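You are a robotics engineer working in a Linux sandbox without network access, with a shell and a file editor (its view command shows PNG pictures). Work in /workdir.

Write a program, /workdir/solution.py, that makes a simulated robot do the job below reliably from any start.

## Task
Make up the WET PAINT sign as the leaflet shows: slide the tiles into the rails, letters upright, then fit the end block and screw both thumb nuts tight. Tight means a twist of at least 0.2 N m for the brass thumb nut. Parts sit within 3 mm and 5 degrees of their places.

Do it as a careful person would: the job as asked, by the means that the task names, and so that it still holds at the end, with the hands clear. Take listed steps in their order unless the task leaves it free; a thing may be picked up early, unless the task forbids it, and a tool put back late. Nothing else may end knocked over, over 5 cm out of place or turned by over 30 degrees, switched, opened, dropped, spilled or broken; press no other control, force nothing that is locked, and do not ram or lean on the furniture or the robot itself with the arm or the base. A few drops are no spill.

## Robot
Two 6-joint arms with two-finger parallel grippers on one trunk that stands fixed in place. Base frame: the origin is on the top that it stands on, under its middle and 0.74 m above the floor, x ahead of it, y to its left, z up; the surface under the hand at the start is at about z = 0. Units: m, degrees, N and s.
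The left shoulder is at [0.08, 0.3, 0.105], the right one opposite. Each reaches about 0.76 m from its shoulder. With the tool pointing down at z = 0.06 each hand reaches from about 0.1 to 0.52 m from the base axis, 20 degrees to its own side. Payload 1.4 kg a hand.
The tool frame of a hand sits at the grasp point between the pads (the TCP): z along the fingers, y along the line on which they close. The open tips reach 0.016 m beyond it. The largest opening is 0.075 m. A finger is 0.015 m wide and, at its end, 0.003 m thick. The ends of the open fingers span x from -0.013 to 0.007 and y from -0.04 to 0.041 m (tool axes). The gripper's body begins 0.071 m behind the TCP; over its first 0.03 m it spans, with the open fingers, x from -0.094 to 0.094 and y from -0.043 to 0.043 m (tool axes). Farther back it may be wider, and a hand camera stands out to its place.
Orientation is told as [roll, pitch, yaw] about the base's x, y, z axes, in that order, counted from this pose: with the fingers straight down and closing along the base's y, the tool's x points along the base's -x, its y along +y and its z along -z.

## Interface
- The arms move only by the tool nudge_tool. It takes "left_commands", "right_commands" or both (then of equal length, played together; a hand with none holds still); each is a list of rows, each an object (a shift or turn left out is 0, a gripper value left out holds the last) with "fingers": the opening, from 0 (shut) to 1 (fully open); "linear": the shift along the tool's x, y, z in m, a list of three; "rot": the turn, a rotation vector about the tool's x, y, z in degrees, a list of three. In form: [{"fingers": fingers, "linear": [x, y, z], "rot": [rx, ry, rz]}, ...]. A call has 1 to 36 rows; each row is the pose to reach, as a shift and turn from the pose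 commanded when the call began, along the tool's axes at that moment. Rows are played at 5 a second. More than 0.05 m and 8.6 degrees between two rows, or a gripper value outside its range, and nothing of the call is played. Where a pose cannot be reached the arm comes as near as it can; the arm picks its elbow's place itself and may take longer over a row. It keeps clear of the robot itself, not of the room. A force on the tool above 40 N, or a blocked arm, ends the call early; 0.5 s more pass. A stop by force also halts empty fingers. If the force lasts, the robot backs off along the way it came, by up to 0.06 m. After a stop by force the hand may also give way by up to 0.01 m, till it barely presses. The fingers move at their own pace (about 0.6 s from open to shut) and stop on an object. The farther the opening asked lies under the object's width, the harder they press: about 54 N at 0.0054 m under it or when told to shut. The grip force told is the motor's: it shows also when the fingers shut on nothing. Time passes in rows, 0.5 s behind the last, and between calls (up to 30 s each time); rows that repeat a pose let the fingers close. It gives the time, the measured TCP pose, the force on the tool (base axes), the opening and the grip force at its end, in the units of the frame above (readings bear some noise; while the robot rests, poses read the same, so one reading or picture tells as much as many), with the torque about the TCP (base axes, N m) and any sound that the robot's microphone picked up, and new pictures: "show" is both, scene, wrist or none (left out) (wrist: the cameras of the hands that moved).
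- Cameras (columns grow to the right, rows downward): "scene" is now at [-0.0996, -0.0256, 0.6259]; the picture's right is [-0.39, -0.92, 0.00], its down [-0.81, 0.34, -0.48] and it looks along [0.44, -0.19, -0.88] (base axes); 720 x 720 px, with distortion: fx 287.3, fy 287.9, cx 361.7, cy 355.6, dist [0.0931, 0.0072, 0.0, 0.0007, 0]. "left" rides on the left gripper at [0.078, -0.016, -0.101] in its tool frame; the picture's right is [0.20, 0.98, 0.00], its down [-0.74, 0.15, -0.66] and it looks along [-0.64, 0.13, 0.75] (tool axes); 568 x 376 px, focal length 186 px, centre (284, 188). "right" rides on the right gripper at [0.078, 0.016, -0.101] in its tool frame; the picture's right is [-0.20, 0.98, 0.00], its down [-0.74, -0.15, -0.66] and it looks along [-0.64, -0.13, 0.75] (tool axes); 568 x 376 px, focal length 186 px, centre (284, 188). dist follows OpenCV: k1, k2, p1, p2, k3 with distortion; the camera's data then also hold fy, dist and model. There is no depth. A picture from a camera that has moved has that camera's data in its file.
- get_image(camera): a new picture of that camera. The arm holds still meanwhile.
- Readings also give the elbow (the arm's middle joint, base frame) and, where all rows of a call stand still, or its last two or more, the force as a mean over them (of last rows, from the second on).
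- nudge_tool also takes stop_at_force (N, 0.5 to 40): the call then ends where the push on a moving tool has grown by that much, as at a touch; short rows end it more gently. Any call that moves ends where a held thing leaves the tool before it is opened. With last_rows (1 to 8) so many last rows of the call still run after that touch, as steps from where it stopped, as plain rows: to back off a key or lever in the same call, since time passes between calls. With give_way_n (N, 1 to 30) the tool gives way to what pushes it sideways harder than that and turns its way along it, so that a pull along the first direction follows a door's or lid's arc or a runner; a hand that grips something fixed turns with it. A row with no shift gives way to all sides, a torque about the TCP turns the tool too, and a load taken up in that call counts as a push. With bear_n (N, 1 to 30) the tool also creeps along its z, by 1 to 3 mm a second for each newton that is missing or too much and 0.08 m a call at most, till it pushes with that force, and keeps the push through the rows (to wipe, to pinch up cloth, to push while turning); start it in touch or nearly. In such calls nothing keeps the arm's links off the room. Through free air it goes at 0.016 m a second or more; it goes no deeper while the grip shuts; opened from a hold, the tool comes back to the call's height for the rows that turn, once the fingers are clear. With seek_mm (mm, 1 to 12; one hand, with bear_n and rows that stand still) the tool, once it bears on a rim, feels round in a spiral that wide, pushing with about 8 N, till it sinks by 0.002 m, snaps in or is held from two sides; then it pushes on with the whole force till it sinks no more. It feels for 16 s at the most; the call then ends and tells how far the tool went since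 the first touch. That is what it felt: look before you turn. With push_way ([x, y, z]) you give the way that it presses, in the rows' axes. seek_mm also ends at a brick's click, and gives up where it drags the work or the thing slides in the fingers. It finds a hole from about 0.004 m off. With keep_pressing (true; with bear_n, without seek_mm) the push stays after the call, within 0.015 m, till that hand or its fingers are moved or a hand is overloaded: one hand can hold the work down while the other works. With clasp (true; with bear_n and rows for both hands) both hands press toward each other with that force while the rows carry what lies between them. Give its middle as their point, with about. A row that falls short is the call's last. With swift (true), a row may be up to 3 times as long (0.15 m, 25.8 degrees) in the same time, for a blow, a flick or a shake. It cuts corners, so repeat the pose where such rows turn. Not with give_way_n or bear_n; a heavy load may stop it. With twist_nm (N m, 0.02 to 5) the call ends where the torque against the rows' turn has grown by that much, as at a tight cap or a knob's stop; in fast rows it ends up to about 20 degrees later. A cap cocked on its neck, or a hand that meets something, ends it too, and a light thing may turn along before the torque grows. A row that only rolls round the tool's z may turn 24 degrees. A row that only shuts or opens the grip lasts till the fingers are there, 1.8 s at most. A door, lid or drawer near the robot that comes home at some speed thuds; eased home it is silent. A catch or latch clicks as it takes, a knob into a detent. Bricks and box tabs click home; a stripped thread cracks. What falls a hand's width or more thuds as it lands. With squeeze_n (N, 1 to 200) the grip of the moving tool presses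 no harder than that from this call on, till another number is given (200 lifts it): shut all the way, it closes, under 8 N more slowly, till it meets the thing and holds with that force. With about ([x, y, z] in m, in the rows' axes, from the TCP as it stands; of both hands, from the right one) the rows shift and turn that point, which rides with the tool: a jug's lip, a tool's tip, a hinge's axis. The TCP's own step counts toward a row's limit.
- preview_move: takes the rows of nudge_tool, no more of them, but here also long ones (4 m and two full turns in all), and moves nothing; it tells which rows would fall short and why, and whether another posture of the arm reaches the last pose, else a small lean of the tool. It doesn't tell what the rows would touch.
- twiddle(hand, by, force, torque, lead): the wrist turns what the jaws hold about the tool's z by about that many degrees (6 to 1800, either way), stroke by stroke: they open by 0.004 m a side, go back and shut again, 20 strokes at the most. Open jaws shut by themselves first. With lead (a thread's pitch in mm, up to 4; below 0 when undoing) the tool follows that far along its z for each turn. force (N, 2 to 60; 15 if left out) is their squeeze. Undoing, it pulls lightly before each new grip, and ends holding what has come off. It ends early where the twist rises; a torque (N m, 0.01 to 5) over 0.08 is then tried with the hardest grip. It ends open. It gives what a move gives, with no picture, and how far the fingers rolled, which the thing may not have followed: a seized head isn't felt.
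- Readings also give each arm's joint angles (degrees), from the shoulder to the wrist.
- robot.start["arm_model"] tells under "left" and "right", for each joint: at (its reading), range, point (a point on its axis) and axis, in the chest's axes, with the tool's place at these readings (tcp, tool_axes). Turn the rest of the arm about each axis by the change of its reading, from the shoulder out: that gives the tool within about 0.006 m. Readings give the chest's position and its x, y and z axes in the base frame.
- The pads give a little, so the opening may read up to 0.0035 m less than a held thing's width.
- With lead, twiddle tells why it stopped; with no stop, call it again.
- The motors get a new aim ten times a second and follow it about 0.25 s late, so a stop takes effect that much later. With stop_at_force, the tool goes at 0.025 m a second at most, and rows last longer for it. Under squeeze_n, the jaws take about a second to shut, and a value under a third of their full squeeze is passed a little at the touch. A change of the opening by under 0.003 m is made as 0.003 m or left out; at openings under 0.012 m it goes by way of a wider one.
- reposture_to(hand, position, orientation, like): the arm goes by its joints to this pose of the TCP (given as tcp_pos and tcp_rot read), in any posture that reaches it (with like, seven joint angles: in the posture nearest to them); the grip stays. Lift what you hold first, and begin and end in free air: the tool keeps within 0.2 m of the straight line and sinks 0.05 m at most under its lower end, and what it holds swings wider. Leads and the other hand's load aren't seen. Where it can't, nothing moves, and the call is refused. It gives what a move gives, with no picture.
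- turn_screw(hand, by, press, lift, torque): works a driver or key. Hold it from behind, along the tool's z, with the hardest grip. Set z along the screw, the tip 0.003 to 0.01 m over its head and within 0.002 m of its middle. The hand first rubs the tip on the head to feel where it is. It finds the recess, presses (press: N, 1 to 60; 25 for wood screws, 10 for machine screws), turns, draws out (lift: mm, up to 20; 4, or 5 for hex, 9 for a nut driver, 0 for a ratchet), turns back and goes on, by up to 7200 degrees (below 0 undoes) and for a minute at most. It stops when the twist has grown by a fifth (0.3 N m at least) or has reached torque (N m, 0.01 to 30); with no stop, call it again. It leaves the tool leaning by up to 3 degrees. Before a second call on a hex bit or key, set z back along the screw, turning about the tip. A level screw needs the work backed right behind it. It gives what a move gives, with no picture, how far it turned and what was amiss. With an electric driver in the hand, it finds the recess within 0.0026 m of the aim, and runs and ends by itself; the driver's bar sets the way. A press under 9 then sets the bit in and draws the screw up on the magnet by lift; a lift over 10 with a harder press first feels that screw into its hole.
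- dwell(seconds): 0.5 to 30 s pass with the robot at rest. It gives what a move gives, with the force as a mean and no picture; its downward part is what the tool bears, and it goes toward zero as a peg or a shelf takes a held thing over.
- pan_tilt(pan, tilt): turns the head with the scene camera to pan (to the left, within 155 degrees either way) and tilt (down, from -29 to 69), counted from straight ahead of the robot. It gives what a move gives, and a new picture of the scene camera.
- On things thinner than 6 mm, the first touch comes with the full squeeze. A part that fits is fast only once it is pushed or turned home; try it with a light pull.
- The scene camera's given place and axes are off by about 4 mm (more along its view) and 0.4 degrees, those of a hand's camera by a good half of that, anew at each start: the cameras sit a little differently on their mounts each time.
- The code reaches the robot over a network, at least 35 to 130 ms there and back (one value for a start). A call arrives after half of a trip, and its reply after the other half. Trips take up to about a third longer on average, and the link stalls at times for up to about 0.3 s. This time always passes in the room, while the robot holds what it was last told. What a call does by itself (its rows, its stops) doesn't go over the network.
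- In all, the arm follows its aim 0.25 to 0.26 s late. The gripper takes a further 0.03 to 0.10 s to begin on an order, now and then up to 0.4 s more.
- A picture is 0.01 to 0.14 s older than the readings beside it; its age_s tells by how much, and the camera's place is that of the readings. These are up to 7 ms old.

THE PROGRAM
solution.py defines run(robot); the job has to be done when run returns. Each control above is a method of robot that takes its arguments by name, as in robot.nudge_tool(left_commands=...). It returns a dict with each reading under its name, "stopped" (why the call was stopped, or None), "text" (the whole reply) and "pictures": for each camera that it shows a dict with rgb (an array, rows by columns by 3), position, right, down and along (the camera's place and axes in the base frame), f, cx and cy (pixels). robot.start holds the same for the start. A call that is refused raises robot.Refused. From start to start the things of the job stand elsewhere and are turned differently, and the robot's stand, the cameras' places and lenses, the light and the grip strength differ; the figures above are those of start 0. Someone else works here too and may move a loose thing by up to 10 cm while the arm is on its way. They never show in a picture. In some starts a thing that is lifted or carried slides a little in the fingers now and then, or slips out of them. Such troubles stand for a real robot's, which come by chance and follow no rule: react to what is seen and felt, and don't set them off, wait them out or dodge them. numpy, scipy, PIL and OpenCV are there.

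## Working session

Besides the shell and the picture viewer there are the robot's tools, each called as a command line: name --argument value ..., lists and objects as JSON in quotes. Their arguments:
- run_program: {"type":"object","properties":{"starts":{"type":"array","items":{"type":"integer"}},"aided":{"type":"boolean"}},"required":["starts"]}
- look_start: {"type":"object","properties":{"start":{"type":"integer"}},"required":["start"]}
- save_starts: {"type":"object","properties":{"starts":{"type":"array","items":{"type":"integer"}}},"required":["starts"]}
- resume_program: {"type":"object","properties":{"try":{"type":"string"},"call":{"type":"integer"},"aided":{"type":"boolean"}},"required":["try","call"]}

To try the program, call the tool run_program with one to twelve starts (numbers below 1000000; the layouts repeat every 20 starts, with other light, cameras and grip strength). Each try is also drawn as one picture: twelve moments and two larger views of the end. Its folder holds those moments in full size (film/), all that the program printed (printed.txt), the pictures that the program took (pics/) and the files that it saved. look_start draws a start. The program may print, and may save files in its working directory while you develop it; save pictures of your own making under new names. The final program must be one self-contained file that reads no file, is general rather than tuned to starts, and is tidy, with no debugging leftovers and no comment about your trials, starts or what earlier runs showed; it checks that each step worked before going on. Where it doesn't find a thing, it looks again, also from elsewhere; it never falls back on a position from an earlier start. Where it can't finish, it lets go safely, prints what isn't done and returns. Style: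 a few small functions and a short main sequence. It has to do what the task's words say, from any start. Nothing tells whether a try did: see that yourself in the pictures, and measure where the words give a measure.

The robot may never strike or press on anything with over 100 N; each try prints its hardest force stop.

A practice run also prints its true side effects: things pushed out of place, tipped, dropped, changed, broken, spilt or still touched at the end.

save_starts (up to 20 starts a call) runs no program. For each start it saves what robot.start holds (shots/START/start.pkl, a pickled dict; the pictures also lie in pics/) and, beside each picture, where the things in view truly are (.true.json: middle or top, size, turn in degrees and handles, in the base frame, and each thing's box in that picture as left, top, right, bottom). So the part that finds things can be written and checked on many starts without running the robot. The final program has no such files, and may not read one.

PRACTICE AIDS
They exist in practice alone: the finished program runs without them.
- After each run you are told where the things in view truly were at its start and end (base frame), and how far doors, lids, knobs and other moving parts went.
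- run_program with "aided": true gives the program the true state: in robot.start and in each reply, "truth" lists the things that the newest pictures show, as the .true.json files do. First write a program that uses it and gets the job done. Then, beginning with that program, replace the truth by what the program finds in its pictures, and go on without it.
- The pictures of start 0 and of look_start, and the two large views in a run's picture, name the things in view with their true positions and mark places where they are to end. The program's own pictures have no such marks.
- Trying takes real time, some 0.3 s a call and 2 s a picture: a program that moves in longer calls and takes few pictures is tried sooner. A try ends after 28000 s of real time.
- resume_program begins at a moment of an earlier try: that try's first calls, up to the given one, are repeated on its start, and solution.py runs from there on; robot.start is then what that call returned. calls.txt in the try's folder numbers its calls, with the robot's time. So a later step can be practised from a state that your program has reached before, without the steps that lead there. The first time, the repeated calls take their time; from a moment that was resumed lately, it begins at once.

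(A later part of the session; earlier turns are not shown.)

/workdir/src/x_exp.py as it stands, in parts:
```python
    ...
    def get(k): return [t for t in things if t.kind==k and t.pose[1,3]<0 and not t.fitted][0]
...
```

```bash
cd /workdir; cat src/f_plan.py src/g_steps.py src/z_debug.py
```

```text
# ---------------------------------------------------------------- choosing hand, grip and way

LEANS = (0, 8, -8, 16, -16, 24, -24, 32, -32)
RELAY_COST = 8


def grips_of(turns, above):
    """Tool poses in a part's frame, the finger tips this far (mm) above its foot, and the cost of their lean."""
    choices = list(itertools.product(turns, LEANS))
    grips = [frame((0, 0, above * MM), turn, lean) @ frame((0, 0, FINGER_TIP)) @ DOWN for turn, lean in choices]
    return np.array(grips), np.array([(lean / 8) ** 2 for _, lean in choices])


def across(grip):
    """Whether a grip closes along the part's x."""
    return abs(grip[..., 0, 1]) > 0.7


def opening_for(part, grip):
    return part.shape.size[0 if across(grip) else 1] + (12 if part.kind == "nut" else 8) * MM


def crowding(part, grip, things):
    """The cost of bringing the open fingers close to other things."""
    half = opening_for(part, grip) / 2 / MM
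    points = [(x, side * (half + y), z) for z, wide, thick in ((16, 2, 3), (8, 6, 5), (-10, 9, 9))
              for x in (-wide, wide) for y in (0, thick) for side in (-1, 1)]
    gap = clearance(apply(part.pose @ grip, np.array(points) * MM), [t for t in things if t is not part]).min()
    return max(3 - gap / MM, 0) ** 2


def strains(arms, sites, grips):
    """The worst strain along each site's poses, by arm, site and grip."""
    return np.array([arm.strain(sites[:, :, None] @ grips).max(1) for arm in arms])


def free_spots(part, things):
    """Places on the bare table between the arms with room for the part and the fingers: from above, then down."""
    spots = np.array([frame((x, y, 0), yaw) for x in np.arange(0.14, 0.43, 0.02) for y in np.arange(-0.24, 0.25, 0.02)
                      for yaw in range(0, 360, 30)])
    outline = apply(spots, part.foot(1.1) + (0, 0, 2 * MM))
    spots = spots[clearance(outline, [t for t in things if t is not part]).min(1) > 20 * MM]
    return np.stack([raised(spots, 20 * MM), spots, spots], 1)


def easiest(arms, costs, sites, grips, source=None):
    """The cheapest arm, site and grip that keep clear of the robot itself; the other arm is parked for it."""
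    known = {}

    def can(arm, poses):
        key = arm.hand, np.rint(poses / MM).astype(int).tobytes()
        if key not in known:
            known[key] = arm.can(poses)
        return known[key]

    while np.isfinite(costs.min()) and len(known) < 150:
        a, site, grip = np.unravel_index(costs.argmin(), costs.shape)
        arms[1 - a].park()
        if source is not None and not can(arms[a], source @ grips[grip]):
            costs[a, :, grip] = np.inf
        elif not can(arms[a], sites[site] @ grips[grip]):
            costs[a, site, grip] = np.inf
        else:
            return arms[a], site, grips[grip]
    raise Trouble("no hand reaches the place")


def plan_move(arms, things, part, places, chance):
    """Arm and grip that take a part to one of the places, or else to a spot on the table from which a hand can.

    Returns the arm, the grip, and the index of the place or the pose of the spot. chance varies the choice.
    """
    turns = {"nut": range(0, 360, 30), "block": (90, 270)}.get(part.kind, range(0, 360, 90))
    grips, leans = grips_of(turns, 4.5 if part.kind in GLYPHS else 5.5)
    fitting = across(grips) | (part.kind == "nut")
    source = np.array([raised(part.pose, 15 * MM), part.pose])
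    take = strains(arms, source[None], grips) + leans + [crowding(part, grip, things) for grip in grips]
    take += np.where(fitting, 0, 3) + chance(take.shape)
    put = strains(arms, places, grips) + np.where(fitting, 0, np.inf)
    sites = places
    if (take + put).min() > 1:
        spots = free_spots(part, things)
        there = strains(arms, spots, grips)
        onward = (there + put.min(1, keepdims=True) + leans).min((0, 2))
        sites, put = np.concatenate([places, spots]), np.concatenate([put, there + onward[:, None] + RELAY_COST], 1)
    arm, site, grip = easiest(arms, take + put, sites, grips, source)
    return arm, grip, (site if site < len(places) else sites[site, 1])


# ---------------------------------------------------------------- seeing and handling

LEAST_SUPPORT = dict.fromkeys(SHAPES, 0.55) | {"block": 0.4, "nut": 0.45}


class Hands:
    """Looks for parts, picks them up and passes them on."""

    def __init__(self, robot):
        self.robot, self.bench = robot, Bench()
        self.arms = [Arm(robot, "left"), Arm(robot, "right")]
        self.setbacks, self.random = 0, np.random.default_rng(0)

    def chance(self, shape):
        """Extra costs that make a repeated attempt differ from the one before."""
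        return self.random.random(shape) * 2 * self.setbacks

    def survey(self):
        for arm in self.arms:
            arm.park()
        self.bench.survey(View(self.robot.pan_tilt(pan=(0, -20, 20)[self.setbacks % 3], tilt=62)["pictures"]["scene"]))

    def find(self, kind):
        """The loose part of this kind that is nearest to the board's open end; searches the table if none is known."""
        sweeps = [(arm, swing, roll) for arm in self.arms[::-1] for swing, roll in ((0, -90), (-40, 90), (-40, -90), (30, 90), (0, 0))]
        while not (found := [part for part in self.bench.loose if part.kind == kind]):
            if not sweeps:
                raise Trouble(f"no {kind} part is to be found")
            arm, swing, roll = sweeps.pop(0)
            self.arms[1 - self.arms.index(arm)].park()
            arm.travel(arm.around(swing, 0.25, 0.15, roll), opening=FULL_OPENING)
            self.bench.add_parts(self.look(arm))
        return min(found, key=lambda part: norm(part.pose[:3, 3] - self.bench.seat(STUD_X, 0, 0)[:3, 3]))

    def look(self, arm, wanted=None):
        """Measures the hand, what it holds and the things round it against each other; wanted has to show."""
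        view = arm.view()
        near = [thing for thing in self.bench.things if thing is not arm.held
                and norm(thing.pose[:2, 3] - view.pose[:2, 3]) < 0.25 + thing.shape.size.max() / 2]
        if arm.held:
            self.check_grip(arm, view, near)
        before, doubt = {mover: mover.pose for mover in [view] + near}, arm.doubt(arm.joints) * [2, 2, 2, 1, 1, 1]
        for effort in range(3):
            if effort == 1 or effort == 0 and np.degrees(doubt[3:]).max() > 1.5:
                line_up(view, near, near, 10)
            if effort == 2 and wanted in self.bench.loose:
                wanted.pose = like(before[wanted], best_match(view, [wanted], before[wanted][:3, 3], 30 * MM)[1], wanted.kind)
            cov = fit(view, doubt * (1 + effort), near, near)
            shown = [thing for thing in near if (view.support(thing, near) or 0) > LEAST_SUPPORT[thing.kind]]
            if wanted in shown or wanted is None and shown:
                break
            for mover in near + ([] if shown and effort else [view]):
                mover.pose = before[mover]
        else:
            if wanted:
                raise Trouble(f"the {wanted.kind} is not where it was")
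            return view
        arm.learn(arm.joints, view.pose @ inv(view.mount), cov[:6, :6])
        arm.carry()
        for thing in near:
            if thing in shown:
                thing.doubt = np.minimum(thing.doubt, spread(1.5, 1.5, 2, 1))
            else:
                thing.pose = before[thing]
        return view

    def check_grip(self, arm, view, scenery):
        """Measures how the held part sits in the fingers."""
        part = arm.held
        for doubt, reaches in ((2, (5, 3, 2, 2)), (6, (14, 10, 7, 5, 3, 2, 2))):
            arm.carry()
            part.doubt = spread(doubt, doubt, doubt, doubt)
            fit(view, np.full(6, 1e-6), [part], scenery + [part], reaches)
            if (view.support(part, scenery + [part]) or 0) > LEAST_SUPPORT[part.kind]:
                arm.grip = inv(part.pose) @ arm.pose
                corners = np.array(list(itertools.product((-0.53, 0.53), (-0.52, 0.52), (0, 1)))) * part.shape.size
                view.solids.append((hull_planes(apply(inv(view.pose) @ part.pose, corners)), HAND, HAND))
                return
        arm.carry()
        raise Trouble(f"the {part.kind} sits badly in the hand")

    def pick(self, arm, part, grip):
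        opening = opening_for(part, grip)
        unsure = np.degrees(arm.doubt(arm.joints)[3:]).max() > 1.5
        for height in (70, 35) if unsure else (35,):
            arm.travel(arm.leaned(raised(part.pose @ grip, height * MM)), opening=opening)
            self.look(arm, part)
        arm.line(raised(part.pose @ grip, 15 * MM))
        self.look(arm, part)
        arm.settle(raised(part.pose @ grip, 12 * MM), spread(1.2, 2, 1, 1))
        arm.line(part.pose @ grip, 6 * MM)
        if arm.settle(part.pose @ grip, spread(1.2, 1, 1, 1), 4)[2] < -3 * MM:
            raise Trouble(f"the fingers do not get down beside the {part.kind}")
        arm.fingers(0)
        if not part.shape.size[0] - 4 * MM < arm.opening < opening - 4 * MM:
            raise Trouble(f"the fingers missed the {part.kind}")
        arm.held, arm.grip, arm.came_from = part, inv(part.pose) @ arm.pose, part.pose
        arm.rise(15 * MM)

    def set_down(self, arm, spot):
        part = arm.held
        arm.travel(arm.leaned(raised(spot @ arm.grip, 20 * MM)))
        self.look(arm)
        arm.line(raised(spot @ arm.grip, -2 * MM), 4 * MM)
        if part.pose[2, 3] > spot[2, 3] + 6 * MM:
            raise Trouble(f"something is in the way of the {part.kind}")
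        part.pose, part.doubt = frame((*part.pose[:2, 3], spot[2, 3]), yaw_of(part.pose)), level(6, 3)
        self.let_go(arm)

    def let_go(self, arm):
        arm.held = None
        arm.fingers(arm.opening + 8 * MM)
        arm.rise(25 * MM)

    def fetch(self, part, places):
        """Gets a part into a hand that can take it to one of the places, given in the board's frame.

        Returns the arm, the grip that was planned and the place.
        """
        for _ in range(3):
            arm, grip, goal = plan_move(self.arms, self.bench.things, part, self.bench.board.pose @ places, self.chance)
            self.pick(arm, part, grip)
            if np.ndim(goal) == 0:
                return arm, grip, places[goal]
            self.set_down(arm, goal)
        raise Trouble(f"the {part.kind} cannot be brought to the board")

    def free_hands(self):
        """Puts back what a hand holds and lifts the hands clear."""
        for arm in self.arms:
            if arm.held:
                with contextlib.suppress(Trouble):
                    arm.rise(15 * MM)
                    self.set_down(arm, arm.came_from)
            if arm.held:
                with contextlib.suppress(Trouble):
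                    arm.line(raised(arm.pose, arm.came_from[2, 3] - arm.held.pose[2, 3]), 4 * MM)
            if not arm.parked:
                with contextlib.suppress(Trouble):
                    self.let_go(arm)

    def persist(self, name, step, *args):
        """Does a step; after a mishap it frees the hands, finds everything anew and tries again."""
        for self.setbacks in range(7):
            try:
                if self.setbacks:
                    self.free_hands()
                    self.survey()
                return step(*args)
            except (Trouble, self.robot.Refused) as mishap:
                print(f"{name}: {mishap}")
        raise Trouble(name)


# ---------------------------------------------------------------- the steps of the leaflet

APRON_X, ENTERED_X, FINGER_GAP = 137, 77, 7
PITCH, NUT_CAUGHT, TIGHT = 1.0, STUD_TOP - 6, 0.26


def on_board(*places):
    """Poses in the board's frame, from x, y, z (mm) and turn."""
    return np.array([frame(np.array(place[:3]) * MM, *place[3:]) for place in places])


def home_x(index):
    return STOP_X + (index + 0.5) * TILE_WIDTH


class SignMaker(Hands):
    def row(self, y):
        return [part for part in self.bench.fitted if part.kind in GLYPHS and abs(self.bench.place_of(part)[1] - y) < 10]

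    def shove_row(self, tiles, y, x):
        """Notes that the last of the tiles in a rail has pushed the others on, and how roughly that is known."""
        for tile in tiles[::-1]:
            x = min(x, self.bench.place_of(tile)[0])
            tile.pose, tile.doubt = self.bench.seat(x, y, DECK), level(4, 2)
            x -= TILE_WIDTH

    def mount(self, part):
        self.bench.loose.remove(part)
        self.bench.fitted.append(part)

    def fit_tile(self, letter, y, index):
        """Slides a tile into its rail, far enough to leave room for the next."""
        tile, row = self.find(letter), self.row(y)
        end = max(ENTERED_X, home_x(index) + FINGER_GAP)
        x, side, _, turn = self.bench.place_of(tile)
        if abs(side - y) < 5 and abs(wrap(turn, SYMMETRY.get(letter, 360))) < 10 and 0 < x < APRON_X - 5:
            arm = self.push(row + [tile], y, end)
        else:
            arm, grip, _ = self.fetch(tile, on_board((APRON_X, y, DECK + 15), (APRON_X, y, DECK), (end, y, DECK))[None])
            self.slide(arm, grip, y, end)
            self.shove_row(row, y, end + 3 - TILE_WIDTH - FINGER_GAP)
            self.shove_row([tile], y, end + 3)
        self.look(arm, tile)
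        x, side, _, turn = self.bench.place_of(tile)
        if x > end + 9 or abs(side - y) > 2.5 or abs(turn) > 5:
            raise Trouble("the tile is not in its rail")
        self.mount(tile)

    def slide(self, arm, grip, y, end):
        """Lays the held tile before the rail and slides it in between the loosened fingers."""
        seat = self.bench.seat
        arm.travel(arm.leaned(seat(APRON_X, y, DECK + 30) @ arm.grip))
        self.look(arm, self.bench.board)
        arm.line(seat(APRON_X, y, DECK + 5) @ arm.grip)
        self.look(arm, self.bench.board)
        if (abs(arm.settle(seat(APRON_X, y, DECK + 0.5) @ arm.grip, spread(0.9, 1, 1, 1))) > spread(2.5, 2.5, 4, 4)).any():
            raise Trouble("the tile does not come to lie before its rail")
        arm.held = None
        arm.fingers((TILE_WIDTH + 3.5) * MM)
        arm.line(seat(end, y, DECK + 0.5) @ grip, 6 * MM)
        arm.rise(25 * MM)

    def push(self, tiles, y, x):
        """Pushes the last of the tiles along its rail to x with shut fingers; returns the arm."""
        start, end = self.bench.place_of(tiles[-1])[0] + TILE_WIDTH / 2 + 14, x + TILE_WIDTH / 2 + 2
        way = on_board((start, y, DECK + 20), (start, y, DECK), (end, y, DECK))
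        grips, leans = grips_of((90, 270), 5)
        sites = (self.bench.board.pose @ way)[None]
        costs = strains(self.arms, sites, grips) + leans + [[[arm.parked]] for arm in self.arms]
        arm, _, grip = easiest(self.arms, costs, sites, grips)
        arm.travel(self.bench.board.pose @ way[0] @ grip, opening=0)
        self.look(arm, self.bench.board)
        arm.line(self.bench.board.pose @ way[1] @ grip)
        arm.settle(self.bench.board.pose @ way[1] @ grip, spread(1.5, 1, 1.5, 1.5), 4)
        arm.line(self.bench.board.pose @ way[2] @ grip, 4 * MM)
        arm.line(self.bench.seat(end + 10, y, DECK + 25) @ grip)
        self.shove_row(tiles, y, x)
        return arm

    def pack_row(self, y):
        """Pushes a full row up to the fixed block."""
        row = self.row(y)
        for more in range(3):
            arm = self.push(row, y, home_x(len(row) - 1) - 1.5 * more)
            self.shove_row(row, y, home_x(len(row) - 1))
            for index, tile in enumerate(row):
                tile.pose = self.bench.seat(home_x(index), y, DECK)
            self.look(arm, row[-1])
            if self.bench.place_of(row[-1])[0] < home_x(len(row) - 1) + 1.3:
                return
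        raise Trouble("the row does not go home")

    def onto_stud(self, arm, place, within):
        """Centres the held part over the stud tips and lowers it 5 mm onto them; place is in the board's frame."""
        def goal(height):
            return raised(self.bench.board.pose @ place, height * MM) @ arm.grip

        arm.travel(arm.leaned(goal(12)))
        self.look(arm, self.bench.board)
        arm.line(goal(3))
        for _ in range(2):
            self.look(arm, self.bench.board)
            arm.settle(goal(1.5), within, 12)
        arm.settle(goal(-5), within, 5)

    def fit_block(self):
        block, seat = self.find("block"), self.bench.seat
        places = np.array([on_board(*[(STUD_X, 0, z, turn) for z in (STUD_TOP, STUD_TOP + 5, DECK)]) for turn in (0, 180)])
        arm, _, place = self.fetch(block, places)
        for _ in range(4):
            self.onto_stud(arm, place[0], spread(0.35, 1, 0.7, 0.2))
            if self.bench.place_of(block)[2] < STUD_TOP - 3:
                break
        else:
            raise Trouble("the block does not go onto the studs")
        arm.line(raised(self.bench.board.pose @ place[2], 3 * MM) @ arm.grip, 3 * MM)
        self.let_go(arm)
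        block.pose, block.doubt = self.bench.board.pose @ place[2], spread(0.5, 3, 1, 0.3)
        self.look(arm, block)
        if self.bench.place_of(block)[2] > DECK + 2.5:
            raise Trouble("the block is not down")
        block.pose, block.doubt = self.bench.board.pose @ place[2], level(0.5, 0.3)
        self.mount(block)

    def start_nut(self, y):
        """Sets a nut on its stud and turns it till the thread catches."""
        nut = self.find("nut")
        places = np.array([on_board(*[(STUD_X, y, STUD_TOP + 3, turn - k) for k in (0, 35, 70)]) for turn in range(0, 360, 30)])
        arm, _, place = self.fetch(nut, places)
        top = raised(place[0], -3 * MM)
        for _ in range(4):
            self.onto_stud(arm, top, spread(0.4, 1, 1, 2))
            arm.follow([raised(self.bench.board.pose @ top, -8 * MM) @ frame(yaw=-turn) @ arm.grip for turn in range(10, 71, 10)])
            self.look(arm, self.bench.board)
            if self.bench.place_of(nut)[2] < NUT_CAUGHT + 2:
                break
        else:
            raise Trouble("the nut does not catch")
        self.let_go(arm)
        nut.pose, nut.doubt = self.bench.seat(STUD_X, y, NUT_CAUGHT), spread(0.5, 2, 0.05, 0.05)
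        self.look(arm, nut)
        self.mount(nut)

    def plan_strokes(self, y):
        """The arm, the grip and the turns of the longest easy stroke round a stud."""
        arcs = [np.linspace(start, start - span, 7) for span in (198, 160, 120, 80, 50) for start in range(0, 360, 15)]
        sites = self.bench.board.pose @ np.array([on_board((STUD_X, y, STUD_TOP + 10, arc[0]), *[(STUD_X, y, NUT_CAUGHT - 3, turn) for turn in arc])
                                                  for arc in arcs])
        grips, leans = grips_of([0], 5.5)
        costs = strains(self.arms, sites, grips) + leans + [[(200 - np.ptp(arc)) / 12] for arc in arcs]
        arm, site, grip = easiest(self.arms, costs + self.chance(costs.shape) + [[[arm.parked]] for arm in self.arms], sites, grips)
        return arm, grip, arcs[site]

    def tighten(self, y):
        """Screws a nut down stroke by stroke, till the wrist feels that it is tight."""
        nut = min((part for part in self.bench.fitted if part.kind == "nut"), key=lambda part: abs(self.bench.place_of(part)[1] - y))
        arm, grip, arc = self.plan_strokes(y)
        height, friction = self.bench.place_of(nut)[2], [0.12]

        def stroke(turns):
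            return [self.bench.seat(STUD_X, y, height) @ frame(yaw=turn) @ grip for turn in turns]

        arm.travel(raised(stroke(arc)[0], 18 * MM), opening=42 * MM)
        for _ in range(int(3600 / np.ptp(arc))):
            nut.pose, nut.doubt = self.bench.seat(STUD_X, y, height), spread(0.5, 1, 0.05, 0.05)
            self.look(arm, self.bench.board)
            arm.line(stroke(arc)[0])
            arm.settle(stroke(arc)[0], spread(1.2, 1.2, 1.5, 3), 4)
            arm.fingers(0)
            if abs(arm.opening - nut.shape.size[0]) > 4 * MM:
                raise Trouble("the fingers missed the nut")
            if not arm.follow(stroke(arc[1:]), turn=6, twist_nm=0.22):
                friction.append(arm.twist)
            elif self.wring(arm) - np.median(friction) > TIGHT:
                break
            turned = arc[0] - yaw_of(inv(self.bench.board.pose) @ arm.pose @ inv(grip))
            height = max(height - PITCH * (wrap(turned - 100) + 100) / 360, DECK + BLOCK_HEIGHT)
            arm.fingers(42 * MM)
            arm.follow(stroke([turn for turn in arc[::-1] if arc[0] - turn <= wrap(turned - 100) + 110]), turn=6)
        else:
            raise Trouble("the nut does not get tight")
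        self.let_go(arm)
        nut.pose, nut.doubt = self.bench.seat(STUD_X, y, DECK + BLOCK_HEIGHT), spread(0.5, 2, 0.05, 0.05)
        self.look(arm, nut)
        if self.bench.place_of(nut)[2] > DECK + BLOCK_HEIGHT + 2.5:
            raise Trouble("the nut is tight but not down")

    def wring(self, arm):
        """Turns the gripped nut on in small steps; returns the highest twist that the wrist felt."""
        most = 0
        for _ in range(14):
            arm.play([nudged(arm.aim, np.radians([0, 0, 0, 0, 0, -3]))] * 4)
            most = max(most, arm.twist)
            if most > 0.5:
                break
        return most


def run(robot):
    maker = SignMaker(robot)
    try:
        maker.persist("finding the parts", maker.survey)
        for word, y in ROWS:
            for index, letter in enumerate(word):
                maker.persist(f"tile {index + 1} of {word}", maker.fit_tile, letter, y, index)
            maker.persist(f"pushing {word} home", maker.pack_row, y)
        maker.persist("the end block", maker.fit_block)
        for y in (STUD_Y, -STUD_Y):
            maker.persist("setting a nut on", maker.start_nut, y)
            maker.persist("tightening a nut", maker.tighten, y)
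        print("The sign is made up.")
    except Trouble as step:
        print(f"Not done: {step} and what follows it.")
    maker.free_hands()
    for arm in maker.arms:
        with contextlib.suppress(Trouble):
            arm.park()


# ---- development only
import pickle, traceback, time as _time
np.set_printoptions(precision=1,suppress=True,linewidth=220)
_N=[0]; _T=[0,None]; _OUT=[]
def fmt(t): return np.r_[t[:3]*1000,np.degrees(t[3:])]
def overlay(view,things,scenery,sc=2):
    im=cv2.resize(view.rgb[:,:,::-1].astype(np.uint8),None,fx=sc,fy=sc,interpolation=cv2.INTER_CUBIC)
    for t in things:
        idx,tg,n,st=view.edges(t,scenery,2); px=view.project(apply(t.pose,t.shape.points[idx])); off=((tg-px)*n).sum(1)
        for p,o,s in zip(px,off,st):
            x,y=((p+.5)*sc-.5).round().astype(int); im[y:y+2,x:x+2]=(0,255,0) if abs(o)<1.2 and s>.15 else (255,0,255)
    return im
class _Robot:
    def __init__(s,r): s._r=r; s.start=r.start; s.Refused=r.Refused; s.calls=0
    def __getattr__(s,name):
        def call(**k):
            r=getattr(s._r,name)(**k); s.calls+=1; _T[0]=r.get('time',_T[0]); _T[1]=r.get('truth',_T[1]); _T[2:]=[s.calls]
            if name=='nudge_tool' and (r['stopped'] or 'out of reach' in r['text']): print('   !! call',s.calls,[l[:260] for l in r['text'].split('\n') if 'stopped' in l or 'out of reach' in l])
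            snd=[l for l in r['text'].split('\n') if 'sound' in l or 'heard' in l or 'thud' in l or 'crack' in l]
            if snd: print('   !! sound',s.calls,snd)
            return r
        return call
_view=Arm.view
def _v(self):
    self.last_view=_view(self); return self.last_view
Arm.view=_v
_look=Hands.look
def _l(self,arm,wanted=None):
    p0=arm.pose; g0=arm.grip; _N[0]+=1; ok='FAIL'
    try:
        r=_look(self,arm,wanted); ok=''; return r
    finally:
        v=arm.last_view; near=[t for t in self.bench.things if t is not arm.held]
        sup=[(t,v.support(t,near)) for t in near]
        im=overlay(v,near,near); h=''
        if arm.held:
            v.solids=v.solids[:3]; h=' held %s %.2f'%(fmt(twist_between(inv(g0),inv(arm.grip))),v.support(arm.held,near+[arm.held]) or 0)
            im2=overlay(v,[arm.held],near+[arm.held]); m=(im2[...,1]==255)&(im2[...,0]==0)|(im2[...,1]==0)&(im2[...,0]==255); im[m]=im2[m]
        print(' L%d c%d %s %s%s'%(_N[0],_T[2],arm.hand[0],ok,fmt(twist_between(p0,arm.pose))),' '.join('%s%s:%.2f'%('>'*(t is wanted),t.kind,s) for t,s in sup if s is not None and (t is wanted or s<.55 and t.kind!='tray'))+h)
        cv2.imwrite('o%03d.jpg'%_N[0],im,[1,80])
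Hands.look=_l
_pm=plan_move
def plan_move(arms,things,part,places,chance):
    c=_T[2]; arm,grip,goal=_pm(arms,things,part,places,chance)
    print(' plan',part.kind,(part.pose[:3,3]*1000).round(),arm.hand,'turn %.0f lean %.0f'%(yaw_of(grip@DOWN),tilt_of(grip@DOWN)),goal if np.ndim(goal)==0 else 'relay %s %.0f'%((goal[:2,3]*1000).round(),yaw_of(goal)),'calls',_T[2]-c)
    return arm,grip,goal
_ps=Hands.persist
def _p(self,name,step,*a):
    print('==',name,'t=%.0f call %s'%(_T[0],_T[2:]))
    r=_ps(self,name,step,*a)
    if self.bench.fitted: t=self.bench.fitted[-1]; print('  placed',t.kind,np.array(self.bench.place_of(t)))
    return r
Hands.persist=_p
_sv=Bench.survey
def _s(self,view):
    _N[0]+=1
    try: _sv(self,view)
    finally:
        print(' S%d'%_N[0],' '.join('%s%s:%.2f'%(t.kind,(t.pose[:3,3]*1000).round().astype(int).tolist() if t.kind in('board','nut','block') or t.doubt[2]>MM else '',view.support(t,self.things) or 0) for t in self.things))
        cv2.imwrite('o%03d.jpg'%_N[0],overlay(view,self.things,self.things)[240:1000],[1,85])
Bench.survey=_s
_wr=SignMaker.wring
def _w(self,arm):
    m=_wr(self,arm); print('  wring %.2f'%m); return m
SignMaker.wring=_w
_st=Arm.settle
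def _se(self,goal,within,tries=8):
    c=_T[2]; m=_st(self,goal,within,tries)
    if (abs(m)>within).any(): print('   settle left',fmt(m),_T[2]-c)
    return m
Arm.settle=_se
_run=run
def run(robot):
    with open('out.txt','w') as f, contextlib.redirect_stdout(f):
        t0=_time.time(); _T[2:]=[0]
        try: _run(_Robot(robot))
        except Exception: traceback.print_exc(file=f)
        print('END t=%.0f calls %d real %.0f'%(_T[0],_T[2],_time.time()-t0))
```

```bash
cd /workdir; head -84 runs/015_start33/out.txt; cat tmp/o.py; sed -n '410,440p' runs/015_start33/calls.txt | cut -c1-330; ls runs/015_start33 | head -30
```

```text
== finding the parts t=0 call [0]
 S1 board[352, -95, 0]:0.89 tray:0.75 tray:0.83 A:0.95 *:1.00 W:0.95 T:0.96 N:0.97 T:0.95 *:0.98 P:0.95 E:0.98 I:0.98 nut[191, -239, 0]:0.77 nut[266, -415, 4]:0.76 block[375, -505, 4]:0.98
== tile 1 of *WET* t=14 call [3]
 plan * [ 355. -424.    4.] right turn 90 lean 0 0 calls 2
 L2 c7 r [ 4.8 -4.1  1.7 -0.3 -2.  -3.3] >*:1.00
 L3 c9 r [-0.7 -1.   0.2  0.1 -0.3 -0.2] >*:0.96
 L4 c11 r [-0.9  0.2 -0.5 -0.1  0.2  0. ] >*:0.98
 L5 c18 r [-4.2  3.4 -0.7 -0.5 -0.2 -0.2] >board:0.88 held [ 0.4 -1.5 -0.5 -0.5 -0.  -0.1] 0.90
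 L6 c20 r [-0.3  0.9 -0.5  0.  -0.1  0.1] >board:0.87 held [0.2 0.5 0.  0.3 0.2 0.1] 0.95
 L7 c26 r [ 0.1 -0.7 -1.4 -0.  -0.1 -0.1] >*:1.00
  placed * [83.5 36.4 13.6  0.3]
== tile 2 of *WET* t=50 call [26]
 plan W [ 451. -361.    4.] right turn 90 lean 0 0 calls 2
 L8 c30 r [ 0.3 -1.4 -0.4  0.   0.1 -0.1] >W:0.92
 L9 c32 r [-0.3 -0.1  0.7  0.1 -0.   0.1] >W:1.00
 L10 c39 r [-1.3  0.9 -0.  -0.3 -0.  -0.2] >board:0.90 held [ 1.  -1.  -0.8 -0.2 -0.1  0.2] 0.85
 L11 c41 r [-0.3  0.7  0.1  0.  -0.1  0. ] >board:0.85 held [-0.7 -0.4  0.1  0.4  0.   0. ] 1.00
 L12 c47 r [-0.2  0.2 -1.1  0.  -0.1  0. ] >W:1.00
  placed W [81.3 35.6 13.7  0.2]
== tile 3 of *WET* t=73 call [47]
 plan E [366. 279.   4.] left turn 90 lean 0 relay [ 140. -140.] -90 calls 3
 L13 c52 l [-6.9 -0.5  3.1  1.   1.7  1.9] >E:1.00
 L14 c54 l [-0.2 -0.9 -0.3 -0.1  0.1 -0.3] >E:0.99
 L15 c56 l [-0.2  0.3 -0.2 -0.   0.   0. ] >E:0.97
 L16 c65 l [ 3.5 -1.5 -9.7  1.   0.  -0.6] A:0.17 T:0.45 N:0.38 T:0.34 P:0.34 I:0.23 held [ 0.5  0.6 -1.2  0.1  0.   0.1] 0.99
 plan E [ 141. -140.    0.] right turn 90 lean 0 0 calls 4
 L17 c74 r [-4.6 -1.2  2.8 -0.3 -0.3 -0.2] *:0.53 >E:1.00
 L18 c76 r [-0.7  0.1  0.   0.  -0.   0.2] N:0.28 *:0.47 >E:1.00 I:0.35
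 L19 c83 r [ 0.3  0.9 -1.1 -0.   0.  -0.1] >board:0.78 held [ 0.9 -2.1  1.7 -0.4  0.9 -0.1] 0.93
 L20 c85 r [-0.2 -1.1 -0.2  0.1  0.  -0.1] >board:0.90 held [-0.2  0.7  0.2  0.1  0.1 -0.1] 1.00
 L21 c91 r [-0.2  1.4 -1.1 -0.  -0.1  0.2] >E:1.00
  placed E [81.1 35.6 13.6  0. ]
== tile 4 of *WET* t=151 call [91]
 plan T [ 366. -349.    4.] right turn 90 lean 0 0 calls 2
 L22 c95 r [ 1.3 -2.2  1.7  0.  -0.2  0. ] >T:0.95
 L23 c97 r [-0.2 -0.5 -0.1 -0.  -0.1 -0.1] >T:0.93
 L24 c105 r [-1.5  1.9 -1.1 -0.2  0.1 -0.1] >board:0.82 held [ 0.3 -1.4 -0.4  0.  -0.4 -0.4] 0.82
 L25 c107 r [-0.2  0.8 -0.6 -0.  -0.2  0.2] >board:0.91 held [-0.2 -0.2  0.3  0.4  0.1  0. ] 0.99
 L26 c112 r [ 0.4  0.2 -1.1  0.1  0.2  0.1] A:0.27 >T:1.00
  placed T [82.4 36.1 13.7  0.3]
== tile 5 of *WET* t=175 call [112]
 plan * [450. 188.   4.] left turn 90 lean 0 relay [ 140. -160.] -60 calls 3
 L27 c117 l [-0.5  0.3  2.2  0.4 -0.2  0.5] >*:1.00
 L28 c119 l [ 0.  -0.2  0.3 -0.1 -0.1 -0.1] >*:0.96
 L29 c127 l [ 4.3 -2.4 -9.8  0.5 -0.6 -0.2]  held [-0.  -0.3  0.6 -0.1 -0.   0. ] 0.85
 plan * [ 142. -160.    0.] right turn 90 lean 0 0 calls 4
 L30 c136 r [-6.   0.3  2.8 -0.1 -0.4 -0. ] >*:1.00
 L31 c138 r [-0.1 -0.4  0.2  0.  -0.1  0.2] >*:1.00
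 L32 c145 r [ 0.5  1.3 -1.6 -0.   0.2 -0.1] >board:0.98 held [-0.3 -1.6 -0.7 -0.7 -0.4  0. ] 0.90
 L33 c147 r [ 0.3 -1.2 -0.4  0.  -0.1 -0.2] >board:0.99 held [ 0.  -0.2  0.3  0.2 -0.1  0.1] 0.97
 L34 c153 r [ 0.1  0.4 -0.7 -0.1  0.  -0. ] >*:0.95
  placed * [99.3 36.1 13.7 -0.1]
== pushing *WET* home t=251 call [153]
 L35 c156 r [-0.2  1.2  1.1 -0.   0.1  0.2] >board:0.99
 L36 c161 r [-0.3  1.  -0.8  0.   0.1  0. ] *:0.41 >*:1.00
 L37 c164 r [ 0.1 -0.4  0.5  0.  -0.1  0. ] >board:1.00
 L38 c169 r [ 0.6  0.5 -0.5  0.  -0.   0. ] >*:1.00
  placed * [88.1 36.3 13.6 -0.3]
== tile 1 of PAINT t=268 call [169]
 plan P [280. 283.   4.] left turn 90 lean 0 relay [ 140. -160.] -60 calls 3
 L39 c174 l [-3.  -1.9  1.7 -0.  -0.4  0.3] >P:0.97
 L40 c176 l [-0.  -0.6 -0.3 -0.1 -0.1 -0.3] >P:0.99
 L41 c184 l [ 4.5 -1.3 -8.2  0.5 -0.5 -0.2]  held [ 0.1  0.2 -0.9 -0.5 -0.2 -0.3] 0.82
 plan P [ 141. -160.    0.] right turn 90 lean 0 0 calls 4
 L42 c193 r [-6.8  0.6  3.1 -0.  -0.3 -0. ] >P:1.00
 L43 c195 r [ 0.3  0.3 -0.   0.  -0.1  0.1] >P:1.00
 L44 c203 r [ 2.9 -0.2  0.5 -0.  -0.  -0. ] >board:0.89 held [ 0.2 -1.3  1.4 -0.3  0.6 -0.1] 1.00
 L45 c205 r [-0.4 -1.5 -0.4  0.1  0.4 -0.2] >board:0.92 held [-0.2  0.  -0.5 -0.1 -0.3 -0.1] 1.00
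 L46 c210 r [ 0.4  1.1 -1.6 -0.1 -0.2 -0.1] >P:1.00
  placed P [ 80.4 -35.8  13.6   0.1]
== tile 2 of PAINT t=344 call [210]
 plan A [ 441. -434.    4.] right turn 90 lean 0 0 calls 2
 L47 c214 r [ 0.4 -3.2 -0.8  0.5 -0.2  0.1] >A:0.92
 L48 c216 r [-0.6 -1.3 -0.3  0.2  0.  -0.2] >A:0.97
 L49 c224 r [-0.8  0.9  1.6 -0.3  0.1 -0.1] >board:0.88 held [ 0.4 -0.9 -0.9 -0.1  0.2 -0.1] 1.00
 L50 c226 r [-0.4  1.1 -0.1 -0.1  0.1  0.3] >board:0.85 held [ 0.1 -0.7  0.4  0.2 -0.1  0. ] 0.98
 L51 c231 r [ 0.5  1.2 -1.4  0.  -0.2 -0.1] >A:1.00
  placed A [ 80.3 -36.4  13.7   0. ]
== tile 3 of PAINT t=372 call [231]
 plan I [452. 279.   4.] left turn 90 lean 0 relay [ 140. -160.] -60 calls 3
 L52 c236 l FAIL[0. 0. 0. 0. 0. 0.] >I:0.00
tile 3 of PAINT: the I is not where it was
 S53 board[351, -95, 0]:0.95 *:1.00 W:0.90 E:0.97 T:0.98 *:1.00 P:0.98 A:0.92 tray:0.70 tray:0.78 N:0.98 T:1.00 I:0.97 nut[190, -239, 0]:0.77 nut[264, -413, 4]:0.76 block[372, -503, 4]:0.85
 plan I [388. 279.   4.] left turn 90 lean 0 relay [ 140. -160.] -60 calls 2
import cv2,sys,numpy as np,glob
run=glob.glob(f'/workdir/runs/{sys.argv[1]}*')[0]; sc=float(sys.argv[2]); nc=int(sys.argv[3]); ims=[]; crop=None
for a in sys.argv[4:]:
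    if ',' in a: crop=[int(v)*2 for v in a.split(',')]; continue
    im=cv2.imread(sorted(glob.glob(f'{run}/o{int(a):02d}.*')+glob.glob(f'{run}/o{int(a):03d}.*'))[0])
    if crop: im=im[crop[1]:crop[1]+crop[3],crop[0]:crop[0]+crop[2]]
    im=cv2.resize(im,None,fx=sc,fy=sc,interpolation=cv2.INTER_AREA if sc<1 else cv2.INTER_NEAREST); cv2.putText(im,a,(5,22),0,0.7,(0,255,255),2); ims.append(im)
while len(ims)%nc: ims.append(ims[0]*0)
cv2.imwrite('/workdir/tmp/v.png',np.vstack([np.hstack(ims[k:k+nc]) for k in range(0,len(ims),nc)]))
410 704.6 s nudge_tool
411 705.8 s nudge_tool
412 706.5 s nudge_tool
413 707.7 s nudge_tool
414 708.7 s nudge_tool
415 716.2 s nudge_tool
416 716.3 s get_image
417 717.9 s nudge_tool
418 718.0 s get_image
419 719.7 s nudge_tool
420 720.4 s nudge_tool
421 721.1 s nudge_tool
422 721.9 s nudge_tool
423 722.0 s get_image
424 723.6 s nudge_tool
425 724.4 s nudge_tool
426 725.1 s nudge_tool
427 725.9 s nudge_tool
428 726.6 s nudge_tool
429 727.4 s nudge_tool
430 730.7 s nudge_tool
431 730.8 s get_image
432 735.0 s nudge_tool
433 742.8 s nudge_tool
434 745.8 s nudge_tool
435 745.8 s get_image
436 750.0 s nudge_tool
437 751.3 s nudge_tool
438 752.4 s nudge_tool
439 753.2 s nudge_tool
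440 754.3 s nudge_tool
calls.txt
film
film.png
o001.jpg
o002.jpg
o003.jpg
o004.jpg
o005.jpg
o006.jpg
o007.jpg
o008.jpg
o009.jpg
o010.jpg
o011.jpg
o012.jpg
o013.jpg
o014.jpg
o015.jpg
o016.jpg
o017.jpg
o018.jpg
o019.jpg
o020.jpg
o021.jpg
o022.jpg
o023.jpg
o024.jpg
o025.jpg
o026.jpg
o027.jpg
```

```bash
cd /workdir; python3 tmp/o.py 015_start33 0.6 2 87 90 91 92 93 94 && echo ok
```

```text
ok
```

View /workdir/tmp/v.png

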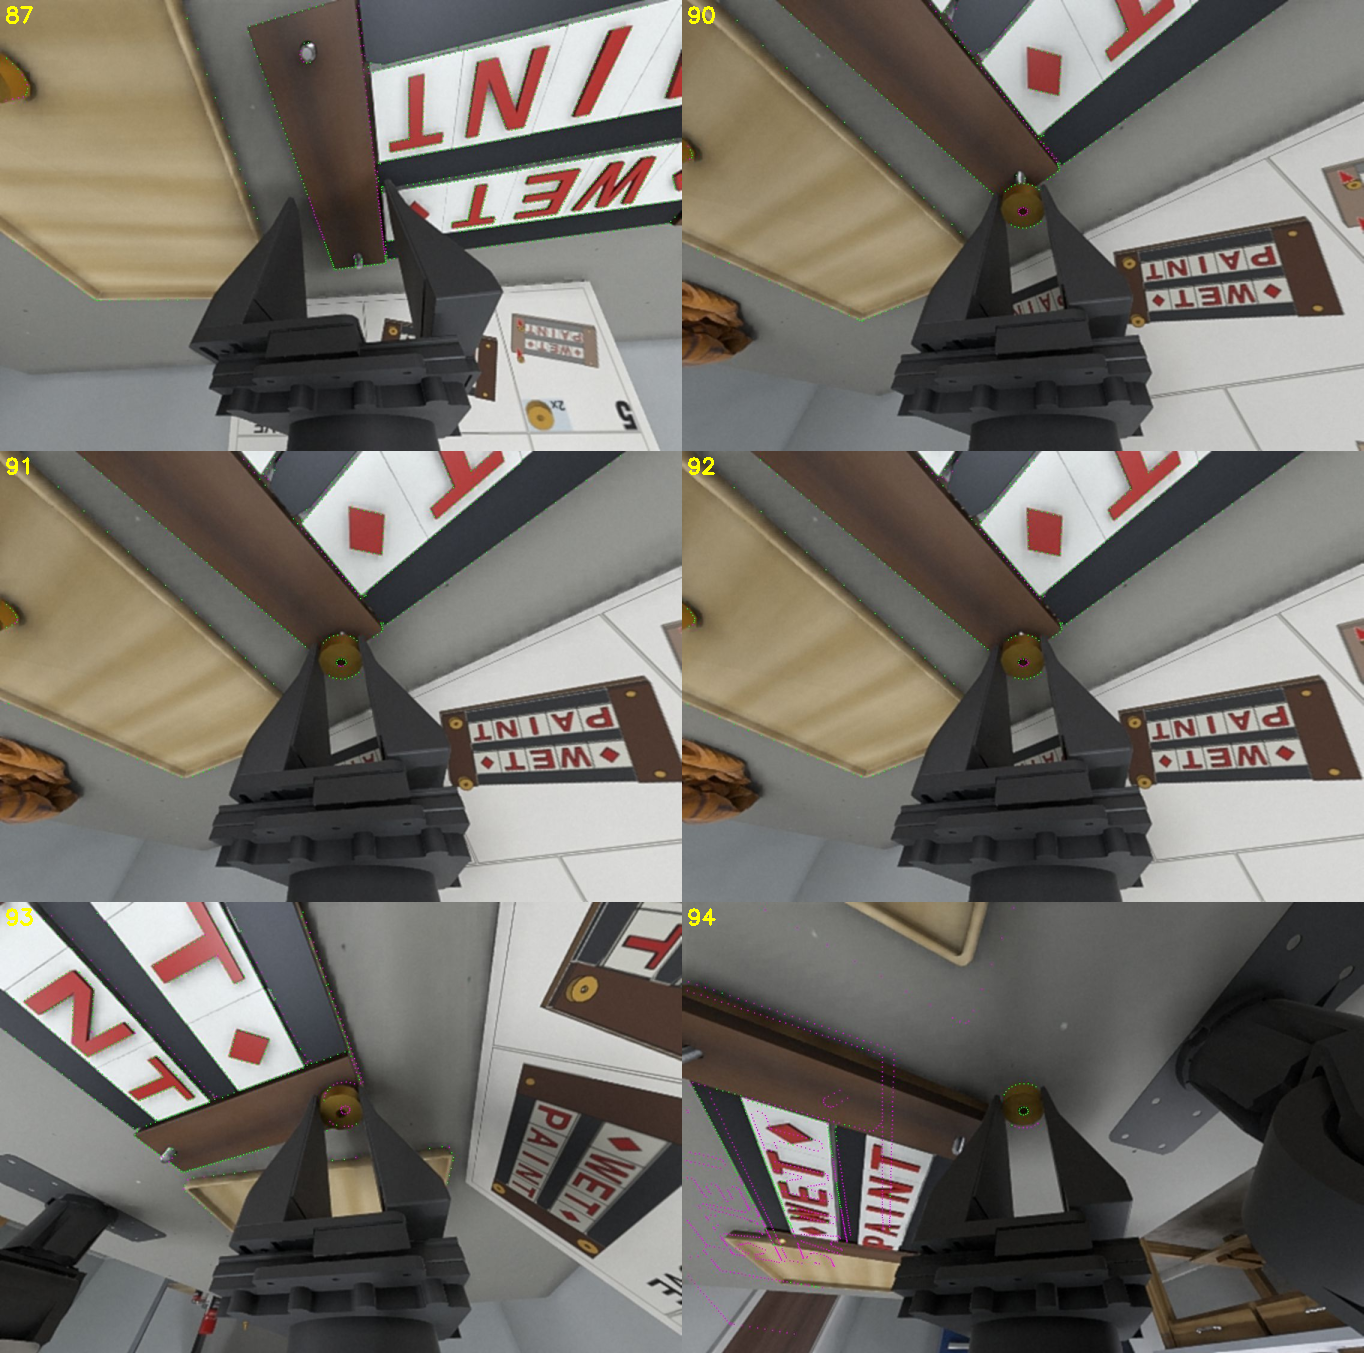

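```bash
cd /workdir; ls shots/13/pics; python3 - <<'E'
import json,glob
for s in range(20):
    f=glob.glob(f'shots/{s}/pics/*scene*.true.json')[0]; d=json.load(open(f))
    d=d if isinstance(d,list) else d.get('things',d)
    if s==13:
        for t in d: print({k:v for k,v in t.items() if k!='box'})
E
cat tmp/lay.py | head -40
```

```text
000_left.json
000_left.png
000_left.true.json
000_right.json
000_right.png
000_right.true.json
000_scene.json
000_scene.png
000_scene.true.json
{'name': 'railed sign board', 'centre': [0.352, -0.094, 0.019], 'size': [0.322, 0.176, 0.038], 'yaw': -88.0, 'tilt': 0, 'foot_top_z': [0.0, 0.038]}
{'name': 'diamond tile', 'centre': [0.452, 0.188, 0.011], 'size': [0.044, 0.058, 0.014], 'yaw': -92.0, 'tilt': 0, 'foot_top_z': [0.004, 0.018]}
{'name': 'letter w tile', 'centre': [0.449, -0.359, 0.011], 'size': [0.044, 0.058, 0.014], 'yaw': -98.0, 'tilt': 0, 'foot_top_z': [0.004, 0.018]}
{'name': 'letter e tile', 'centre': [0.369, 0.281, 0.011], 'size': [0.044, 0.058, 0.014], 'yaw': -92.0, 'tilt': 0, 'foot_top_z': [0.004, 0.018]}
{'name': 'letter t tile', 'centre': [0.28, 0.194, 0.011], 'size': [0.044, 0.058, 0.014], 'yaw': -92.0, 'tilt': 0, 'foot_top_z': [0.004, 0.018]}
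{'name': 'diamond tile', 'centre': [0.353, -0.421, 0.011], 'size': [0.044, 0.058, 0.014], 'yaw': -98.0, 'tilt': 0, 'foot_top_z': [0.004, 0.018]}
{'name': 'letter p tile', 'centre': [0.283, 0.284, 0.011], 'size': [0.044, 0.058, 0.014], 'yaw': -92.0, 'tilt': 0, 'foot_top_z': [0.004, 0.018]}
{'name': 'letter a tile', 'centre': [0.439, -0.433, 0.011], 'size': [0.044, 0.058, 0.014], 'yaw': -98.0, 'tilt': 0, 'foot_top_z': [0.004, 0.018]}
{'name': 'letter i tile', 'centre': [0.455, 0.278, 0.011], 'size': [0.044, 0.058, 0.014], 'yaw': -92.0, 'tilt': 0, 'foot_top_z': [0.004, 0.018]}
{'name': 'letter n tile', 'centre': [0.366, 0.191, 0.011], 'size': [0.044, 0.058, 0.014], 'yaw': -92.0, 'tilt': 0, 'foot_top_z': [0.004, 0.018]}
{'name': 'letter t tile', 'centre': [0.364, -0.347, 0.011], 'size': [0.044, 0.058, 0.014], 'yaw': -98.0, 'tilt': 0, 'foot_top_z': [0.004, 0.018]}
{'name': 'end block', 'centre': [0.372, -0.502, 0.01], 'size': [0.049, 0.176, 0.012], 'yaw': -98.0, 'tilt': 0, 'foot_top_z': [0.004, 0.016]}
{'name': 'brass thumb nut', 'centre': [0.191, -0.237, 0.007], 'size': [0.027, 0.027, 0.014], 'yaw': 44.0, 'tilt': 0, 'foot_top_z': [0.0, 0.014]}
{'name': 'brass thumb nut', 'centre': [0.264, -0.411, 0.011], 'size': [0.027, 0.027, 0.014], 'yaw': 82.0, 'tilt': 0, 'foot_top_z': [0.004, 0.018]}
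{'name': 'tile tray', 'centre': [0.368, 0.236, 0.007], 'size': [0.23, 0.28, 0.013], 'yaw': -92.0, 'tilt': 0, 'foot_top_z': [0.0, 0.013]}
{'name': 'end block tray', 'centre': [0.353, -0.424, 0.007], 'size': [0.23, 0.28, 0.013], 'yaw': -98.0, 'tilt': 0, 'foot_top_z': [0.0, 0.013]}
import json,glob,cv2,numpy as np
S=330
ims=[]
for n in range(20):
    im=np.full((int(.8*S),int(1.45*S),3),255,np.uint8)
    def P(x,y): return (int((.6-y)*S),int((.72-x)*S))
    seen={}
    for f in sorted(glob.glob(f'/workdir/shots/{n}/pics/*.true.json')):
        for t in json.load(open(f))['things']: seen[(t['name'],tuple(t['centre']))]=t
    for t in seen.values():
        if 'size' not in t: print(n,t); continue
        c=t['centre']; s=t['size']; a=np.radians(t['yaw']); R=np.array([[np.cos(a),-np.sin(a)],[np.sin(a),np.cos(a)]])
        pts=np.array([[1,1],[1,-1],[-1,-1],[-1,1]])*np.array(s[:2])/2@R.T+c[:2]
        nm=t['name']; col=(0,0,255) if 'nut' in nm else (0,120,0) if 'board' in nm else (255,0,0) if 'leaflet' in nm else (0,0,0) if ('tile' in nm or 'block' in nm) else (0,150,255)
        cv2.polylines(im,[np.array([P(*p) for p in pts])],True,col,1)
        if 'board' in nm:
            for sy in (-1,1): cv2.circle(im,P(*(R@[.137,sy*.074]+c[:2])),3,(0,120,0),-1)
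    for y in (-.3,.3):
        cv2.circle(im,P(.06,y),int(.05*S),(150,150,150),1); cv2.circle(im,P(.06,y),int(.45*S),(200,200,200),1)
    cv2.circle(im,P(0,0),int(.06*S),(150,150,150),1)
    cv2.putText(im,str(n),(3,16),0,.6,(0,0,0),2); im[-1]=0; im[:,-1]=0
    ims.append(im)
cv2.imwrite('/workdir/tmp/v.png',np.vstack([np.hstack(ims[k:k+4]) for k in range(0,20,4)]))
```

View /workdir/runs/015_start33/o001.jpg

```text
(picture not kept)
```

```bash
cd /workdir; cat dev/t_find.py | head -40; ls runs | tr '\n' ' '; ls runs/015_start33/pics | head; ls runs/015_start33 | grep -v '^o[0-9]'; cat runs/015_start33/printed.txt | head
```

```text
import sys,pickle,glob,time
exec(''.join(open('/workdir/src/'+f).read() for f in ('a_geometry.py','b_parts.py','c_vision.py','d_find.py')))
def kind(n): return 'board' if 'board' in n else 'tray' if 'tray' in n else 'block' if n=='end block' else 'nut' if 'nut' in n else ('*' if 'diamond' in n else n.split()[1].upper()) if 'tile' in n else None
rs=[(f[18:25],pickle.load(open(f,'rb'))[0][1]) for f in sorted(glob.glob('/workdir/runs/013*/log.pkl'))]
if len(sys.argv)>1:
    import json; rs=[]
    for n in range(20):
        r=pickle.load(open(f'/workdir/shots/{n}/start.pkl','rb')); r['truth']=json.load(open(glob.glob(f'/workdir/shots/{n}/pics/*scene.true.json')[0]))['things']; rs.append((n,r))
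for f,r in rs:
    v=View(r['pictures']['scene']); T=[(kind(x['name']),x) for x in r['truth']]
    def err(k,p):
        c=[x for kk,x in T if kk==k]
        if not c: return '?'
        x=min(c,key=lambda x:norm(x['centre'][:2]-p[:2,3])); return '%d/%d%s'%(norm(x['centre'][:2]-p[:2,3])*1000,wrap(yaw_of(p)-x['yaw'],{'nut':1,'tray':180,'block':180}.get(k,360)),'' if abs(p[2,3]-x['foot_top_z'][0])<1e-3 else 'Z')
    t0=time.time(); b=Bench()
    try: b.survey(v)
    except Trouble as e: print(f,e); continue
    print(f,len(b.things),len([k for k,_ in T if k]),' '.join('%s:%s'%(t.kind,err(t.kind,t.pose)) for t in b.things),'(%.1fs)'%(time.time()-t0))
002_start1 003_start3 004_start10 004_start13 005_start4 006_start4 007_start13 008_start13 009_start13 010_start13 011_start13 012_start2 013_start22 013_start23 013_start27 013_start29 013_start36 013_start37 014_start25 014_start31 015_start33 000_left.json
000_left.png
000_right.json
000_right.png
000_scene.json
000_scene.png
005_scene.json
005_scene.png
011_right.json
011_right.png
calls.txt
film
film.png
out.txt
pics
printed.txt
solution.py
```

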